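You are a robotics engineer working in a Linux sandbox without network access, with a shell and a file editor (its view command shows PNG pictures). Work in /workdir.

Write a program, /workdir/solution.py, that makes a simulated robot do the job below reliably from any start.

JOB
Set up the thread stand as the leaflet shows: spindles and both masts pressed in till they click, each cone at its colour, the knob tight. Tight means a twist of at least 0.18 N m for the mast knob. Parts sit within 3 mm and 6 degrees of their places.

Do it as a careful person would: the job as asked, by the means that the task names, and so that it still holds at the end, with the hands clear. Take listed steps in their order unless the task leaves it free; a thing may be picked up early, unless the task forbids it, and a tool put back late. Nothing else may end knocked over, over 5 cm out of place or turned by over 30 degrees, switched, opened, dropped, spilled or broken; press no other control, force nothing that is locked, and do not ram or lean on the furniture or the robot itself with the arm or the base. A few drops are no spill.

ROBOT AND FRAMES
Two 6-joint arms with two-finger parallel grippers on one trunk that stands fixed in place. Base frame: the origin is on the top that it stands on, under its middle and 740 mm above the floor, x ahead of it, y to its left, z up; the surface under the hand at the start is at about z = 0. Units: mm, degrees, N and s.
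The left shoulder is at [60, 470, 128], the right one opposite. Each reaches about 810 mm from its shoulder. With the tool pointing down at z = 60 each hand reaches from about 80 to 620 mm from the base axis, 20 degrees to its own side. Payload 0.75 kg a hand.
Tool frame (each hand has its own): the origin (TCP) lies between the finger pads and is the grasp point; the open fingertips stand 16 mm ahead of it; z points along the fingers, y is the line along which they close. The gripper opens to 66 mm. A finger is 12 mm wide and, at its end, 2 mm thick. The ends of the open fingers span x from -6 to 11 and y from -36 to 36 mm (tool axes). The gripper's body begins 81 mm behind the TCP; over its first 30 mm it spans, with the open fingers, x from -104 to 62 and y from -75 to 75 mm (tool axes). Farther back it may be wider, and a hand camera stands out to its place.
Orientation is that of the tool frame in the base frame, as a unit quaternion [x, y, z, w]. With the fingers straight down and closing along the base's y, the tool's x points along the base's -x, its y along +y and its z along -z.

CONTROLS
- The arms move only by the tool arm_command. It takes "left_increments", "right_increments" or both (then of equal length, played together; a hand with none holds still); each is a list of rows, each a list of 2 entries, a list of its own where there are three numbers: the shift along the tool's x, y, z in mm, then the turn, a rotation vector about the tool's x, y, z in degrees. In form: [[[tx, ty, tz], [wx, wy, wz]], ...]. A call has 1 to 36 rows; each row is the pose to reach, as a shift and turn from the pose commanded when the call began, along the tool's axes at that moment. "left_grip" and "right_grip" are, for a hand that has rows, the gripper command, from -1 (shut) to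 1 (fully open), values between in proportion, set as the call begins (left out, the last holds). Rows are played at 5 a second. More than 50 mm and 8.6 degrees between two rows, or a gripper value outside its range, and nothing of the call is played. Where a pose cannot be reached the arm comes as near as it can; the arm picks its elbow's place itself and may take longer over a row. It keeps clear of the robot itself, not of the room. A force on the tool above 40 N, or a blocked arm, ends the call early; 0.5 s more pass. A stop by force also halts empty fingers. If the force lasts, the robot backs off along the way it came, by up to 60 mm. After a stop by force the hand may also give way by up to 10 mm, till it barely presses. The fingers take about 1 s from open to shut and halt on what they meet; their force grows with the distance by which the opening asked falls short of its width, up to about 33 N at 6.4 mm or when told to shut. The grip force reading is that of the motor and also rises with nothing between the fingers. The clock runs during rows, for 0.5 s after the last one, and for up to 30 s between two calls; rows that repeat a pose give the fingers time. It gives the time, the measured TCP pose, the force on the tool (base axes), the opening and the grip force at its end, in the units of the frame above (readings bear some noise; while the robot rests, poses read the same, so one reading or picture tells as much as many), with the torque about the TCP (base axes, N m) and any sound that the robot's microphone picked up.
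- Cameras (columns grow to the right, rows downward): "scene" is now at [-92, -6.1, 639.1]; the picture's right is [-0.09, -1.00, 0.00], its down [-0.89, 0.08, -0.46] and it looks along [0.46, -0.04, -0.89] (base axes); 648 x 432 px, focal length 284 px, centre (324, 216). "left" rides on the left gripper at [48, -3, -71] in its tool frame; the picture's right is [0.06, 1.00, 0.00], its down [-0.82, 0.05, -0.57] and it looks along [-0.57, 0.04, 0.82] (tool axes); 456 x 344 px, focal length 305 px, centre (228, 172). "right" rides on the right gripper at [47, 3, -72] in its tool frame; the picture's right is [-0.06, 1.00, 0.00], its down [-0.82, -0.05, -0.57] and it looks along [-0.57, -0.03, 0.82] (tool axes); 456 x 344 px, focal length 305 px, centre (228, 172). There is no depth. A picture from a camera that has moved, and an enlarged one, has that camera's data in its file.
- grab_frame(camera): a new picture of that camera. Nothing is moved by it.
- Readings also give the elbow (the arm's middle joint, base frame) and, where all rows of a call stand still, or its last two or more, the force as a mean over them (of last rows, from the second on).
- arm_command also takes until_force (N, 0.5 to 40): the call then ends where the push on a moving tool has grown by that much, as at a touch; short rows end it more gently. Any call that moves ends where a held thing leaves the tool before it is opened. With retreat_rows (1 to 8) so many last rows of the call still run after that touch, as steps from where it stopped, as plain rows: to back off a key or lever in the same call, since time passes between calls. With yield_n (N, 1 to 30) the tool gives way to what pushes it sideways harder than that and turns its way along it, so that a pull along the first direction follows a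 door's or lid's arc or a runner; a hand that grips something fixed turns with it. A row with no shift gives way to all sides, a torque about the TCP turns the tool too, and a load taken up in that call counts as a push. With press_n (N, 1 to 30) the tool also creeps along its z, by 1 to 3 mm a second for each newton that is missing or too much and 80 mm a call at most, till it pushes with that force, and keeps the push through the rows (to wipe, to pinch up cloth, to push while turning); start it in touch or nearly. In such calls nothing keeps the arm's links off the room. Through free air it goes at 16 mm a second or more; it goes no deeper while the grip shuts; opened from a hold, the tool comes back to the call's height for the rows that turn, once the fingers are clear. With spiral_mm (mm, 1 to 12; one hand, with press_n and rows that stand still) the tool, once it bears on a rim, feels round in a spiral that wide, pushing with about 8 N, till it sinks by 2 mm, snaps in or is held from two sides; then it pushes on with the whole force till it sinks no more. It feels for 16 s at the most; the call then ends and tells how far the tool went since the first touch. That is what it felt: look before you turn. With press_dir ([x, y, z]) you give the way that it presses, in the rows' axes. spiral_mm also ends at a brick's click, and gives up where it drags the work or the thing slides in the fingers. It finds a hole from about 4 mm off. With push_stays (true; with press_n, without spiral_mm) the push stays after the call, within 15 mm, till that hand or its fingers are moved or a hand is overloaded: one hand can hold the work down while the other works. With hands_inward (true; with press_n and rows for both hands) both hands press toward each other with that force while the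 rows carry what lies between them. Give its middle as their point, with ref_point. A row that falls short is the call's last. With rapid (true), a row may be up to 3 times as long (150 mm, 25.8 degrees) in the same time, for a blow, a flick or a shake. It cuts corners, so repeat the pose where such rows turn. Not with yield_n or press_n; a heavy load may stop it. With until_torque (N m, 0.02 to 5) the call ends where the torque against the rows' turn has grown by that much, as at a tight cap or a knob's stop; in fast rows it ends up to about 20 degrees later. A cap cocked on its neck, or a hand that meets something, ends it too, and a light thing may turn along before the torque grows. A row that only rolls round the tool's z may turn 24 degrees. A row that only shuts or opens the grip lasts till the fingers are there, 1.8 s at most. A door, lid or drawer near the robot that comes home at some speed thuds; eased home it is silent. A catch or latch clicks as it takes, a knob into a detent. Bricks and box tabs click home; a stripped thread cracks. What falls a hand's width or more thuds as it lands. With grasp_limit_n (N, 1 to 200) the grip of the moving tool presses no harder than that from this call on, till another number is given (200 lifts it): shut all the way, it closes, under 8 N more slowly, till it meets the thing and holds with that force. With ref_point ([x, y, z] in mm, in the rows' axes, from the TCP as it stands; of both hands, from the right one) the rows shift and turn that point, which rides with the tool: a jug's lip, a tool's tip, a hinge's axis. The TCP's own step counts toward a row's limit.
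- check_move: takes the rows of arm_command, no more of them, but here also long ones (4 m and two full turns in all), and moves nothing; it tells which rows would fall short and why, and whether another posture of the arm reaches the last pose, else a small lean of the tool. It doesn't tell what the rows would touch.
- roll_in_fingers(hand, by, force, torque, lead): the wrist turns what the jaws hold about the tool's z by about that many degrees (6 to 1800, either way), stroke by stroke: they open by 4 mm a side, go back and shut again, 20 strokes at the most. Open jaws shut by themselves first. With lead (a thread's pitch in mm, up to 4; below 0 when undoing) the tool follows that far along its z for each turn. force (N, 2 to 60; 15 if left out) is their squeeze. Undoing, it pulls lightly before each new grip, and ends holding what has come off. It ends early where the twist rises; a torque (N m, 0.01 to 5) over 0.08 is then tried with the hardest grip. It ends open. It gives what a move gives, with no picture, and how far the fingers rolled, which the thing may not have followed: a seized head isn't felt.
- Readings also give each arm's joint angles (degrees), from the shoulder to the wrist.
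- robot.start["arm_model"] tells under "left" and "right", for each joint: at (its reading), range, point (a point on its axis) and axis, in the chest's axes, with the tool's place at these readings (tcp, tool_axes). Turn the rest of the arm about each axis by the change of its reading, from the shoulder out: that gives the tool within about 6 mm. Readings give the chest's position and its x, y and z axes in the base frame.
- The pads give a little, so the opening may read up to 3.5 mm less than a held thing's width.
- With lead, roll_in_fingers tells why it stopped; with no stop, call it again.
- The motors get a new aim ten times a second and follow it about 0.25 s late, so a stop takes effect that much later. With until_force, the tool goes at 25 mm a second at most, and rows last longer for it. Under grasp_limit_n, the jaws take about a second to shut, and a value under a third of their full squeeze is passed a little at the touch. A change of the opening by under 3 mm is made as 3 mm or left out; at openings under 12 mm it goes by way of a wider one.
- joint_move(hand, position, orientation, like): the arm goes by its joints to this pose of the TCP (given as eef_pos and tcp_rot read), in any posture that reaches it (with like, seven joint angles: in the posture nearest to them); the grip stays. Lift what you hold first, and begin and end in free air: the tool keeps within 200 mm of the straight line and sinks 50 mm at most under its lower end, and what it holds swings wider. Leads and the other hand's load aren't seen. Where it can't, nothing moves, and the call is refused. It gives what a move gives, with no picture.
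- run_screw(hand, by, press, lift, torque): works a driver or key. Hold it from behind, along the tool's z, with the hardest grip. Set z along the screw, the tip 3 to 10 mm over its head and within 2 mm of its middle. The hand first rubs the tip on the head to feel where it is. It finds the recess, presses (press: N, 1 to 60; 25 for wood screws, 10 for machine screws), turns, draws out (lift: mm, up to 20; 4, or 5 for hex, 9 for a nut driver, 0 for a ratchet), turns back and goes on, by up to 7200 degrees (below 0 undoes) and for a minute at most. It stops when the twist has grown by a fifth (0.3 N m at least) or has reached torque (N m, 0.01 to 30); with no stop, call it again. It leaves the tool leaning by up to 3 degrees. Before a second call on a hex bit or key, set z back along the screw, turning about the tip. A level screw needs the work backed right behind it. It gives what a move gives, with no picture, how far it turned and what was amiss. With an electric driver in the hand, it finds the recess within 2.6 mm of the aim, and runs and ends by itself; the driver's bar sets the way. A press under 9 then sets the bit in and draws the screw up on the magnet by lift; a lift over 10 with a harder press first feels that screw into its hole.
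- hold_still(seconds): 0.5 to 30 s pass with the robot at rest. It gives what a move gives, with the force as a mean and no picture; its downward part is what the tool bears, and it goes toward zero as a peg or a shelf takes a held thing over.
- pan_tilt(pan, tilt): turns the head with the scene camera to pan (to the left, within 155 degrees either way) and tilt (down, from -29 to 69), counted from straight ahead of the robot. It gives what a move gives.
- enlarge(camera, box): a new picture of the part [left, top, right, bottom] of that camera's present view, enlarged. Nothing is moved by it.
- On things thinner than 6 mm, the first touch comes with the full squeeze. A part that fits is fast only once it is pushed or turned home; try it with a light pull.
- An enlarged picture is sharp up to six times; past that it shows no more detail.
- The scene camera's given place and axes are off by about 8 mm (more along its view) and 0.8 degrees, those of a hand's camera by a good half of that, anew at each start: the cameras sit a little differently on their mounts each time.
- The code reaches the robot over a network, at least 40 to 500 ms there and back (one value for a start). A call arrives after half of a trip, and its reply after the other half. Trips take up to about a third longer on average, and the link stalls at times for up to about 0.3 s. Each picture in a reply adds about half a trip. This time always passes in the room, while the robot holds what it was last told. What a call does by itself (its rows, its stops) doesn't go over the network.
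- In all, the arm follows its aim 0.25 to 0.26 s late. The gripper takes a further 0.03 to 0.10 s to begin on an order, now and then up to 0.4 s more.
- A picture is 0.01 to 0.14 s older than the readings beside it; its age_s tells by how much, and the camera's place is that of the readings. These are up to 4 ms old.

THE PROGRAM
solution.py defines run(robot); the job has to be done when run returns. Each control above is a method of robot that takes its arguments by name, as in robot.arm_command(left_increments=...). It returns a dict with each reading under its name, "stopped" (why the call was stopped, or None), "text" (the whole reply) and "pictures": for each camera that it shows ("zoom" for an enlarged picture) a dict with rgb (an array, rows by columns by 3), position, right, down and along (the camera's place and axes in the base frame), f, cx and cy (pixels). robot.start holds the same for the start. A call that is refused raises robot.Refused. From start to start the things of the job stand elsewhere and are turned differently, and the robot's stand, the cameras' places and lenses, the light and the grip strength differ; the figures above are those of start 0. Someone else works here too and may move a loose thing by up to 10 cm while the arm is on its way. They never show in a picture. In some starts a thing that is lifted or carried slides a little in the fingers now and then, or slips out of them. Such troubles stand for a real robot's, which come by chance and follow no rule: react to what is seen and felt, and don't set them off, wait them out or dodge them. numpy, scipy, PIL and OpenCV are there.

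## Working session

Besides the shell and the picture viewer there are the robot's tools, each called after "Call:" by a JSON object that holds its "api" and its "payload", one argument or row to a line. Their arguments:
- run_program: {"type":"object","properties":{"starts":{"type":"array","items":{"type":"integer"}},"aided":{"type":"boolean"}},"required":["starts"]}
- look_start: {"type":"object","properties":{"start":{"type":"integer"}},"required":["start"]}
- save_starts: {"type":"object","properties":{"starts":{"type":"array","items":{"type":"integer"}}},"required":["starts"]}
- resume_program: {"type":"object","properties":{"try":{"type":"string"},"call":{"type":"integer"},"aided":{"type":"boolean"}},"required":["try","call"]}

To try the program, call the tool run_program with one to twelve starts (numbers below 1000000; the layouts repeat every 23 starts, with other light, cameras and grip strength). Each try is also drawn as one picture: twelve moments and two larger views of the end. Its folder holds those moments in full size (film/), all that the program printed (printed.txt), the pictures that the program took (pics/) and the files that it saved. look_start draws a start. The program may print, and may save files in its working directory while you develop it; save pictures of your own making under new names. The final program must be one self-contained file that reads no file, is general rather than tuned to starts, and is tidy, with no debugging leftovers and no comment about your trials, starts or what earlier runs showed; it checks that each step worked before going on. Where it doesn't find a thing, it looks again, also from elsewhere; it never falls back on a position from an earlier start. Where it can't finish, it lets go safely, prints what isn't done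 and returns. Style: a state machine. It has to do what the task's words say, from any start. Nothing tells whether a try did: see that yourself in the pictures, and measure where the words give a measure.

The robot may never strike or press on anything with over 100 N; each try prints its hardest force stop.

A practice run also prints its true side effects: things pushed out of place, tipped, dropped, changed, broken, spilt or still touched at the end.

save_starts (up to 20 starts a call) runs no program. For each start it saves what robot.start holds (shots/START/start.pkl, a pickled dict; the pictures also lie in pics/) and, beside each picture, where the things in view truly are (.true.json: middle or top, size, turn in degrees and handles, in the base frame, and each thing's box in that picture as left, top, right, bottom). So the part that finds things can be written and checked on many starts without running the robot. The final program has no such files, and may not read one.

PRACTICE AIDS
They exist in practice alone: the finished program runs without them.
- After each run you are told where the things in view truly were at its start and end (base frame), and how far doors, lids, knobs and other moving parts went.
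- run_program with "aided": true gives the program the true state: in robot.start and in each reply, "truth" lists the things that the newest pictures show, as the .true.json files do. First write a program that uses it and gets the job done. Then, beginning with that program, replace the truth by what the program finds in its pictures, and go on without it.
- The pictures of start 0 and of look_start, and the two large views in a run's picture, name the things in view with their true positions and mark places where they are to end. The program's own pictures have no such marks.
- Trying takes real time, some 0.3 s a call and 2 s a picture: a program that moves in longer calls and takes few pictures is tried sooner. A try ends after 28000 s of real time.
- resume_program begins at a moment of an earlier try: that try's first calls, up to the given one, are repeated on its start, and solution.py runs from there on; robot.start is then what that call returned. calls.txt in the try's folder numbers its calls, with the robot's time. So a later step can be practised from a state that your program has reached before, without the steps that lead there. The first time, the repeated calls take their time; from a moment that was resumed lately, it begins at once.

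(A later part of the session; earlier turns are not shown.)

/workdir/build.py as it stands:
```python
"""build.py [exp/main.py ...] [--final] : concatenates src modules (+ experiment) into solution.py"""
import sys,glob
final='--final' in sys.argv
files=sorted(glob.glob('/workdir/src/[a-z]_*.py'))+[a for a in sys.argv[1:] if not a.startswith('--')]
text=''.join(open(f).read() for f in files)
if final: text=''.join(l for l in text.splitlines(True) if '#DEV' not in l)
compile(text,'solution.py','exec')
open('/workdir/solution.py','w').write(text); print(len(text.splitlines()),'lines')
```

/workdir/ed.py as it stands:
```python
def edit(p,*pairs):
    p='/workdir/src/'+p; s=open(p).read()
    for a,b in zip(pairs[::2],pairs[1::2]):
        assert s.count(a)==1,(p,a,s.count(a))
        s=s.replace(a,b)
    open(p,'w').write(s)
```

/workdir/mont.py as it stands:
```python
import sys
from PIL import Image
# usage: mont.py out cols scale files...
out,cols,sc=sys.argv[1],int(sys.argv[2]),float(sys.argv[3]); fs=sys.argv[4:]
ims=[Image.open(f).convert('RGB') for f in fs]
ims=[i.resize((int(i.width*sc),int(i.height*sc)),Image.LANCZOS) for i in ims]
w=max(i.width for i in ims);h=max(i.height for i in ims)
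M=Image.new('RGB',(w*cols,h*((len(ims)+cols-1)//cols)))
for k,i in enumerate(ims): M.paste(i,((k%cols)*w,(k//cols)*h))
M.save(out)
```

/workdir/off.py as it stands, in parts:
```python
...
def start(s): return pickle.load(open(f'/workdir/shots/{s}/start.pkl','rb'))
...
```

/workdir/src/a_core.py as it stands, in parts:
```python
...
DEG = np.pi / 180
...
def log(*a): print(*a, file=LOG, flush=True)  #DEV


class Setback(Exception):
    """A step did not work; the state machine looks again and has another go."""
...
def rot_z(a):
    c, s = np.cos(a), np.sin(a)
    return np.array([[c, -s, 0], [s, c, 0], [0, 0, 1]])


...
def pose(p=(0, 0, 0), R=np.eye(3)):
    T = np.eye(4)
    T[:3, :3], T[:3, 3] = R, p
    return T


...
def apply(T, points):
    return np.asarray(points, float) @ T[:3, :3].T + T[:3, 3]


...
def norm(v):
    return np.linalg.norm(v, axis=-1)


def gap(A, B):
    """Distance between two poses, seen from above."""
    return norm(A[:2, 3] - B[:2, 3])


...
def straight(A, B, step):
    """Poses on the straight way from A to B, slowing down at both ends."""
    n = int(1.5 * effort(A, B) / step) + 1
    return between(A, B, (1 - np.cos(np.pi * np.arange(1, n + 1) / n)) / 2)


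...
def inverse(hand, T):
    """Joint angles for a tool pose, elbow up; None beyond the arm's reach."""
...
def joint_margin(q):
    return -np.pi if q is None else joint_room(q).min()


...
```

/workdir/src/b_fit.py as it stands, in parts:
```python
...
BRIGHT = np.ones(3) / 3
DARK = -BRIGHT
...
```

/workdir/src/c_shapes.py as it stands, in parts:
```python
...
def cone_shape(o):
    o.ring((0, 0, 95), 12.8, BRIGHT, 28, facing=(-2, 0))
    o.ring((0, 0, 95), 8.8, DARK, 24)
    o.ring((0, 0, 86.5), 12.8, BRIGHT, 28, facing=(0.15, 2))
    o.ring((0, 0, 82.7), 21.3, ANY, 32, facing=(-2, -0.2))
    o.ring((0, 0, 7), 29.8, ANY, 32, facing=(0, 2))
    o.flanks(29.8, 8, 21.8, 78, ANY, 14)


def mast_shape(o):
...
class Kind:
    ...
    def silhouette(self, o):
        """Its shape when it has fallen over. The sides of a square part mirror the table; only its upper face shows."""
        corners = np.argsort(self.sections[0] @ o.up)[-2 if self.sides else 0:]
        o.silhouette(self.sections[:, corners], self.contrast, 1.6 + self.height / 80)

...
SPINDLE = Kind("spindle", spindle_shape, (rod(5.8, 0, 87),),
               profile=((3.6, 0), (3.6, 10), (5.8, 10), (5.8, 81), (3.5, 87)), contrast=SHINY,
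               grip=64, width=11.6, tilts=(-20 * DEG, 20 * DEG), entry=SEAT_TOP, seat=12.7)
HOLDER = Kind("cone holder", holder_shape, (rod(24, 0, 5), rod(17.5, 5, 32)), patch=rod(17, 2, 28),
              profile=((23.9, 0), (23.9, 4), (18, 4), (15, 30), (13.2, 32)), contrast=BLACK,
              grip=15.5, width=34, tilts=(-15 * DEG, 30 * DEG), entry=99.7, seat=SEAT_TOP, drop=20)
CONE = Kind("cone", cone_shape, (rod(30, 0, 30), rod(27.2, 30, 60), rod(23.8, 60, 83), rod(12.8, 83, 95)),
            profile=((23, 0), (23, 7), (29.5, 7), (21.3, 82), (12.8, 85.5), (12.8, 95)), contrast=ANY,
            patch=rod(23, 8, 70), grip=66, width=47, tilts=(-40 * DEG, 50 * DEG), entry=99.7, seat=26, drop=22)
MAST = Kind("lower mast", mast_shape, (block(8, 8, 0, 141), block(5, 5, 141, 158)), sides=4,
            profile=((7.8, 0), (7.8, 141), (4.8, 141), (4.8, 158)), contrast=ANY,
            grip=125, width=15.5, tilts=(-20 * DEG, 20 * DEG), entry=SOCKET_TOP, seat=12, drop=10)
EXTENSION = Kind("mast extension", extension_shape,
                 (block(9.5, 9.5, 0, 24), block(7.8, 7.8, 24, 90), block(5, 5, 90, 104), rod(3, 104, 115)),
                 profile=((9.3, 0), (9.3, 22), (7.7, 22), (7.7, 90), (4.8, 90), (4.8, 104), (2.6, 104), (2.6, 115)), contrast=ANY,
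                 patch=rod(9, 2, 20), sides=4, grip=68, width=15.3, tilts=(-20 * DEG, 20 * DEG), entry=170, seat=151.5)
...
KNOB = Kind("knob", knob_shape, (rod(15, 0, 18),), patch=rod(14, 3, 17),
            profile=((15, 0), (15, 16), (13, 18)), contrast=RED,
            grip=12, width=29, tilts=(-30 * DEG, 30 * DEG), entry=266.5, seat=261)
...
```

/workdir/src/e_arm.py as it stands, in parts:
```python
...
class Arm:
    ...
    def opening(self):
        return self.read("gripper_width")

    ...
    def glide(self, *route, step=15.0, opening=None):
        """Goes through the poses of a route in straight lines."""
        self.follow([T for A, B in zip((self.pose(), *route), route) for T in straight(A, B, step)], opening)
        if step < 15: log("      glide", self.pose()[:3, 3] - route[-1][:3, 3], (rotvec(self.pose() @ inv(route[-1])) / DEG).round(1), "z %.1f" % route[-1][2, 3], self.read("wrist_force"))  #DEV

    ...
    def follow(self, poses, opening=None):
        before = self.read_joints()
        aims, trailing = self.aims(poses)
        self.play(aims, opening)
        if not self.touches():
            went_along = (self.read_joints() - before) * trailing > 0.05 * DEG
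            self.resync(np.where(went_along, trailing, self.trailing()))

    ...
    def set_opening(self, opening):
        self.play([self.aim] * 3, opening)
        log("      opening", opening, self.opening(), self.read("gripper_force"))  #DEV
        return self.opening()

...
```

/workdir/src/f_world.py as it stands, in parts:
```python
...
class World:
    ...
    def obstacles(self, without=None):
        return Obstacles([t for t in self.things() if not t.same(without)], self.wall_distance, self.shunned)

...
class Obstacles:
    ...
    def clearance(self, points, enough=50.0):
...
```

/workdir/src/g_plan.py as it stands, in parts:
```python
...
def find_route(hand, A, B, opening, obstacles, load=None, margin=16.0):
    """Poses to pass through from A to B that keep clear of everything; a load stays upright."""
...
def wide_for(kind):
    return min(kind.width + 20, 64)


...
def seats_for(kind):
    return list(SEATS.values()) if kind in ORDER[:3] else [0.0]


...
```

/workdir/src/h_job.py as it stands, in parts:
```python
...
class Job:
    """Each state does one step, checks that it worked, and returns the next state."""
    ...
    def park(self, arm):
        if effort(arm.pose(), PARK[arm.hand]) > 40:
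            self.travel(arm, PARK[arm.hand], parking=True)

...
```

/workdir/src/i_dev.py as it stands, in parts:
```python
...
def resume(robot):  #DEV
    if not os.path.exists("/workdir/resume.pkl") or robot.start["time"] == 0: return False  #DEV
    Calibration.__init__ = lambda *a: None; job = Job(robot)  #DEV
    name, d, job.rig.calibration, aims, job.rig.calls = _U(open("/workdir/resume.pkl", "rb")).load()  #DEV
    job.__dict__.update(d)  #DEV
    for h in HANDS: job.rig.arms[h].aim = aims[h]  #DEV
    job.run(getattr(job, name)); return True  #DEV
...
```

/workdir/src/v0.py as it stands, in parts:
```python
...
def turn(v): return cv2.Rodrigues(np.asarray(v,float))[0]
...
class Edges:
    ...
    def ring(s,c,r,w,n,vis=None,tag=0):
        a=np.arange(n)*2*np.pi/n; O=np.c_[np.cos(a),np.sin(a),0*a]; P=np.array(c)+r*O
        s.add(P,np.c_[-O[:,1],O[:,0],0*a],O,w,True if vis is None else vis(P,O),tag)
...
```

Call:
{"api": "run_program", "payload": {
  "starts": [2,3,9,14,15,19]
}}

```text
start 2: the program ran to its end; ended at 1313 s after 629 calls; force stops 0; side effects: none; picture: runs/035_start2/film.png
truly, at the start (base frame, mm): thread stand base middle [343.0, 31.0, 20.0], turned -91.0 degrees; cone holder middle [392.0, -355.0, 16.0], turned -105.0 degrees; overlock cone middle [385.0, 315.0, 48.0], turned -83.0 degrees; cone holder middle [458.0, -460.0, 16.0], turned 153.0 degrees; overlock cone middle [291.0, 288.0, 48.0], turned -74.0 degrees; cone holder middle [484.0, 6.0, 16.0], turned -91.0 degrees; overlock cone middle [387.0, 406.0, 48.0], turned 93.0 degrees; cone holder middle [240.0, -169.0, 16.0], turned 98.0 degrees; overlock cone middle [297.0, 488.0, 48.0], turned 175.0 degrees; thread guide bar middle [170.0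, 85.0, 7.0], turned -59.0 degrees; spindle middle [480.0, -203.0, 59.0], turned -78.0 degrees; spindle middle [488.0, -240.0, 59.0], turned -78.0 degrees; spindle middle [495.0, -277.0, 59.0], turned -78.0 degrees; spindle middle [503.0, -314.0, 59.0], turned -78.0 degrees; lower mast middle [511.0, -353.0, 83.0], turned -78.0 degrees; mast extension middle [309.0, -390.0, 58.0], turned -106.0 degrees
truly, at the end (base frame, mm): thread stand base middle [328.0, -124.0, 20.0], turned -80.0 degrees; cone holder middle [342.0, -182.0, 39.0], turned -141.0 degrees; overlock cone middle [306.0, 17.0, 75.0], turned -117.0 degrees; cone holder middle [356.0, -266.0, 39.0], turned -168.0 degrees; overlock cone middle [321.0, -66.0, 75.0], turned -94.0 degrees; overlock cone middle [342.0, -182.0, 75.0], turned -32.0 degrees; overlock cone middle [357.0, -266.0, 75.0], turned 30.0 degrees; thread guide bar middle [331.0, -123.0, 248.0], turned -80.0 degrees; spindle middle [342.0, -183.0, 56.0], turned -43.0 degrees; spindle middle [357.0, -266.0, 56.0], turned -63.0 degrees; lower mast middle [331.0, -124.0, 90.0], turned -80.0 degrees; mast extension middle [331.0, -124.0, 209.0], turned -80.0 degrees; mast knob middle [331.0, -124.0, 264.0], turned -87.0 degrees; leaflet middle [591.0, 269.0, 133.0], turned -96.0 degrees; spindle block middle [494.0, -280.0, 13.0], turned -78.0 degrees
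pick: the purple cone is not where it was
pick: the purple cone is not where it was
pick: the purple cone is not where it was
pick: the purple cone is not where it was
The thread stand is set up.

start 3: the program ran to its end; ended at 1144 s after 561 calls; force stops 0; side effects: none; picture: runs/035_start3/film.png
truly, at the start (base frame, mm): thread stand base middle [294.0, -5.0, 20.0], turned -90.0 degrees; cone holder middle [502.0, -167.0, 16.0], turned -117.0 degrees; overlock cone middle [341.0, 274.0, 48.0], turned -106.0 degrees; cone holder middle [11.0, -195.0, 16.0], turned 80.0 degrees; overlock cone middle [98.0, 224.0, 48.0], turned 128.0 degrees; cone holder middle [262.0, -267.0, 16.0], turned 111.0 degrees; overlock cone middle [302.0, 418.0, 48.0], turned -13.0 degrees; cone holder middle [274.0, -519.0, 16.0], turned -41.0 degrees; overlock cone middle [65.0, 329.0, 48.0], turned -64.0 degrees; thread guide bar middle [107.0, 0.0, 7.0], turned 97.0 degrees; spindle middle [361.0, -294.0, 59.0], turned -70.0 degrees; spindle middle [374.0, -329.0, 59.0], turned -70.0 degrees; spindle middle [387.0, -365.0, 59.0], turned -70.0 degrees; spindle middle [400.0, -401.0, 59.0], turned -70.0 degrees; lower mast middle [414.0, -438.0, 83.0], turned -70.0 degrees; mast extension middle [303.0, -424.0, 58.0], turned -121.0 degrees
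truly, at the end (base frame, mm): thread stand base middle [234.0, -86.0, 20.0], turned -69.0 degrees; overlock cone middle [186.0, 50.0, 75.0], turned -133.0 degrees; overlock cone middle [217.0, -29.0, 75.0], turned 58.0 degrees; overlock cone middle [258.0, -144.0, 75.0], turned -158.0 degrees; cone holder middle [288.0, -220.0, 39.0], turned 11.0 degrees; overlock cone middle [289.0, -220.0, 75.0], turned -43.0 degrees; thread guide bar middle [238.0, -85.0, 248.0], turned 111.0 degrees; spindle middle [186.0, 51.0, 56.0], turned -25.0 degrees; lower mast middle [237.0, -85.0, 90.0], turned 21.0 degrees; mast extension middle [237.0, -85.0, 209.0], turned -69.0 degrees; mast knob middle [237.0, -85.0, 264.0], turned 174.0 degrees; spindle block middle [386.0, -368.0, 13.0], turned -70.0 degrees; leaflet middle [585.0, 222.0, 133.0], turned -78.0 degrees
place: the right arm was stopped: stopped in row 25 (right hand): the held thing left the tool; the commanded pose is now the measured one
pick: the orange cone is not where it was
The thread stand is set up.

start 9: the program ran to its end; ended at 1165 s after 596 calls; force stops 0; side effects: none; picture: runs/035_start9/film.png
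truly, at the start (base frame, mm): thread stand base middle [425.0, -77.0, 20.0], turned 156.0 degrees; cone holder middle [30.0, -221.0, 16.0], turned -129.0 degrees; overlock cone middle [327.0, 184.0, 48.0], turned -107.0 degrees; cone holder middle [211.0, -281.0, 16.0], turned 49.0 degrees; overlock cone middle [182.0, 206.0, 48.0], turned -95.0 degrees; cone holder middle [121.0, 13.0, 16.0], turned -20.0 degrees; overlock cone middle [337.0, 341.0, 48.0], turned -122.0 degrees; cone holder middle [110.0, -294.0, 16.0], turned 22.0 degrees; overlock cone middle [230.0, 326.0, 48.0], turned 57.0 degrees; thread guide bar middle [196.0, -1.0, 7.0], turned -92.0 degrees; spindle middle [444.0, -273.0, 59.0], turned -116.0 degrees; spindle middle [428.0, -307.0, 59.0], turned -116.0 degrees; spindle middle [411.0, -342.0, 59.0], turned -116.0 degrees; spindle middle [395.0, -376.0, 59.0], turned -116.0 degrees; lower mast middle [377.0, -412.0, 83.0], turned -116.0 degrees; mast extension middle [214.0, -386.0, 58.0], turned -70.0 degrees
truly, at the end (base frame, mm): thread stand base middle [293.0, -87.0, 20.0], turned 175.0 degrees; overlock cone middle [436.0, -103.0, 75.0], turned -112.0 degrees; cone holder middle [352.0, -96.0, 39.0], turned 45.0 degrees; overlock cone middle [353.0, -95.0, 75.0], turned -25.0 degrees; overlock cone middle [234.0, -85.0, 75.0], turned -143.0 degrees; cone holder middle [233.0, -85.0, 39.0], turned 123.0 degrees; overlock cone middle [148.0, -75.0, 75.0], turned 127.0 degrees; thread guide bar middle [292.0, -90.0, 248.0], turned -5.0 degrees; lower mast middle [292.0, -90.0, 90.0], turned -95.0 degrees; mast extension middle [292.0, -90.0, 209.0], turned 84.0 degrees; mast knob middle [292.0, -90.0, 264.0], turned -65.0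 degrees; spindle block middle [409.0, -344.0, 13.0], turned -116.0 degrees; leaflet middle [571.0, 317.0, 133.0], turned -84.0 degrees
place: the right arm was stopped: stopped in row 7 (right hand): the held thing left the tool; the commanded pose is now the measured one
The thread stand is set up.

start 14: the program ran to its end; ended at 1155 s after 563 calls; force stops 0; side effects: none; picture: runs/035_start14/film.png
truly, at the start (base frame, mm): thread stand base middle [434.0, -5.0, 20.0], turned 174.0 degrees; cone holder middle [84.0, -329.0, 16.0], turned -56.0 degrees; overlock cone middle [292.0, 140.0, 48.0], turned -24.0 degrees; cone holder middle [238.0, -264.0, 16.0], turned -150.0 degrees; overlock cone middle [280.0, 265.0, 48.0], turned 12.0 degrees; cone holder middle [48.0, -178.0, 16.0], turned 87.0 degrees; overlock cone middle [307.0, 393.0, 48.0], turned -91.0 degrees; cone holder middle [269.0, -145.0, 16.0], turned 114.0 degrees; overlock cone middle [114.0, 342.0, 48.0], turned -97.0 degrees; thread guide bar middle [188.0, -14.0, 7.0], turned -91.0 degrees; spindle middle [351.0, -187.0, 59.0], turned -62.0 degrees; spindle middle [368.0, -221.0, 59.0], turned -62.0 degrees; spindle middle [386.0, -254.0, 59.0], turned -62.0 degrees; spindle middle [403.0, -288.0, 59.0], turned -62.0 degrees; lower mast middle [422.0, -324.0, 83.0], turned -62.0 degrees; mast extension middle [331.0, -420.0, 58.0], turned -78.0 degrees
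truly, at the end (base frame, mm): thread stand base middle [268.0, -77.0, 20.0], turned -168.0 degrees; cone holder middle [127.0, -111.0, 39.0], turned 59.0 degrees; overlock cone middle [411.0, -49.0, 75.0], turned -87.0 degrees; overlock cone middle [328.0, -68.0, 75.0], turned 40.0 degrees; overlock cone middle [210.0, -91.0, 75.0], turned -93.0 degrees; cone holder middle [328.0, -67.0, 39.0], turned 141.0 degrees; overlock cone middle [128.0, -111.0, 75.0], turned 5.0 degrees; thread guide bar middle [269.0, -80.0, 248.0], turned -168.0 degrees; lower mast middle [269.0, -80.0, 90.0], turned 12.0 degrees; mast extension middle [269.0, -80.0, 209.0], turned -77.0 degrees; mast knob middle [269.0, -80.0, 264.0], turned 55.0 degrees; leaflet middle [491.0, 300.0, 133.0], turned -85.0 degrees; spindle block middle [385.0, -258.0, 13.0], turned -61.0 degrees
pick: the cone holder is not where it was
The thread stand is set up.

start 15: the program ran to its end; ended at 1365 s after 607 calls; force stops 0; side effects: none; picture: runs/035_start15/film.png
truly, at the start (base frame, mm): thread stand base middle [350.0, 52.0, 20.0], turned -90.0 degrees; cone holder middle [560.0, -91.0, 16.0], turned -152.0 degrees; overlock cone middle [347.0, 336.0, 48.0], turned -83.0 degrees; cone holder middle [331.0, -212.0, 16.0], turned 44.0 degrees; overlock cone middle [191.0, 249.0, 48.0], turned -32.0 degrees; cone holder middle [22.0, -218.0, 16.0], turned 47.0 degrees; overlock cone middle [257.0, 348.0, 48.0], turned -163.0 degrees; cone holder middle [315.0, -481.0, 16.0], turned -147.0 degrees; overlock cone middle [238.0, 511.0, 48.0], turned 124.0 degrees; thread guide bar middle [149.0, 34.0, 7.0], turned -66.0 degrees; spindle middle [410.0, -197.0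, 59.0], turned -88.0 degrees; spindle middle [412.0, -235.0, 59.0], turned -88.0 degrees; spindle middle [413.0, -273.0, 59.0], turned -88.0 degrees; spindle middle [415.0, -311.0, 59.0], turned -88.0 degrees; lower mast middle [416.0, -351.0, 83.0], turned -88.0 degrees; mast extension middle [359.0, -339.0, 58.0], turned -57.0 degrees
truly, at the end (base frame, mm): thread stand base middle [183.0, -49.0, 20.0], turned -131.0 degrees; overlock cone middle [283.0, 59.0, 75.0], turned -124.0 degrees; overlock cone middle [225.0, -4.0, 75.0], turned -3.0 degrees; overlock cone middle [146.0, -95.0, 75.0], turned -144.0 degrees; overlock cone middle [91.0, -161.0, 75.0], turned 173.0 degrees; thread guide bar middle [186.0, -51.0, 248.0], turned -131.0 degrees; spindle middle [281.0, 58.0, 56.0], turned -116.0 degrees; lower mast middle [186.0, -51.0, 90.0], turned -41.0 degrees; mast extension middle [186.0, -51.0, 209.0], turned -41.0 degrees; mast knob middle [186.0, -51.0, 264.0], turned -81.0 degrees; spindle block middle [413.0, -275.0, 13.0], turned -88.0 degrees; leaflet middle [620.0, 221.0, 133.0], turned -103.0 degrees
haul: the right arm was stopped: stopped in row 4 (right hand): the held thing left the tool; the commanded pose is now the measured one
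The thread stand is set up.

start 19: the program ran to its end; ended at 1135 s after 589 calls; force stops 0; side effects: none; picture: runs/035_start19/film.png
truly, at the start (base frame, mm): thread stand base middle [523.0, 18.0, 20.0], turned 5.0 degrees; cone holder middle [143.0, -228.0, 16.0], turned -28.0 degrees; overlock cone middle [350.0, 232.0, 48.0], turned -101.0 degrees; cone holder middle [532.0, -106.0, 16.0], turned 24.0 degrees; overlock cone middle [240.0, 254.0, 48.0], turned -72.0 degrees; cone holder middle [350.0, -147.0, 16.0], turned 155.0 degrees; overlock cone middle [374.0, 398.0, 48.0], turned 20.0 degrees; cone holder middle [354.0, -362.0, 16.0], turned 91.0 degrees; overlock cone middle [202.0, 466.0, 48.0], turned -111.0 degrees; thread guide bar middle [181.0, 55.0, 7.0], turned -122.0 degrees; spindle middle [516.0, -189.0, 59.0], turned -79.0 degrees; spindle middle [523.0, -226.0, 59.0], turned -79.0 degrees; spindle middle [531.0, -263.0, 59.0], turned -79.0 degrees; spindle middle [538.0, -300.0, 59.0], turned -79.0 degrees; lower mast middle [546.0, -340.0, 83.0], turned -79.0 degrees; mast extension middle [443.0, -275.0, 58.0], turned -87.0 degrees
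truly, at the end (base frame, mm): thread stand base middle [236.0, -88.0, 20.0], turned 18.0 degrees; overlock cone middle [97.0, -132.0, 75.0], turned -143.0 degrees; overlock cone middle [180.0, -104.0, 75.0], turned -69.0 degrees; cone holder middle [373.0, -40.0, 39.0], turned 174.0 degrees; overlock cone middle [292.0, -67.0, 75.0], turned -37.0 degrees; overlock cone middle [374.0, -40.0, 75.0], turned 42.0 degrees; thread guide bar middle [235.0, -85.0, 248.0], turned 18.0 degrees; lower mast middle [235.0, -85.0, 90.0], turned 18.0 degrees; mast extension middle [235.0, -85.0, 209.0], turned -72.0 degrees; mast knob middle [235.0, -85.0, 264.0], turned -151.0 degrees; leaflet middle [605.0, 381.0, 133.0], turned -72.0 degrees; spindle block middle [530.0, -266.0, 13.0], turned -78.0 degrees
The thread stand is set up.
```

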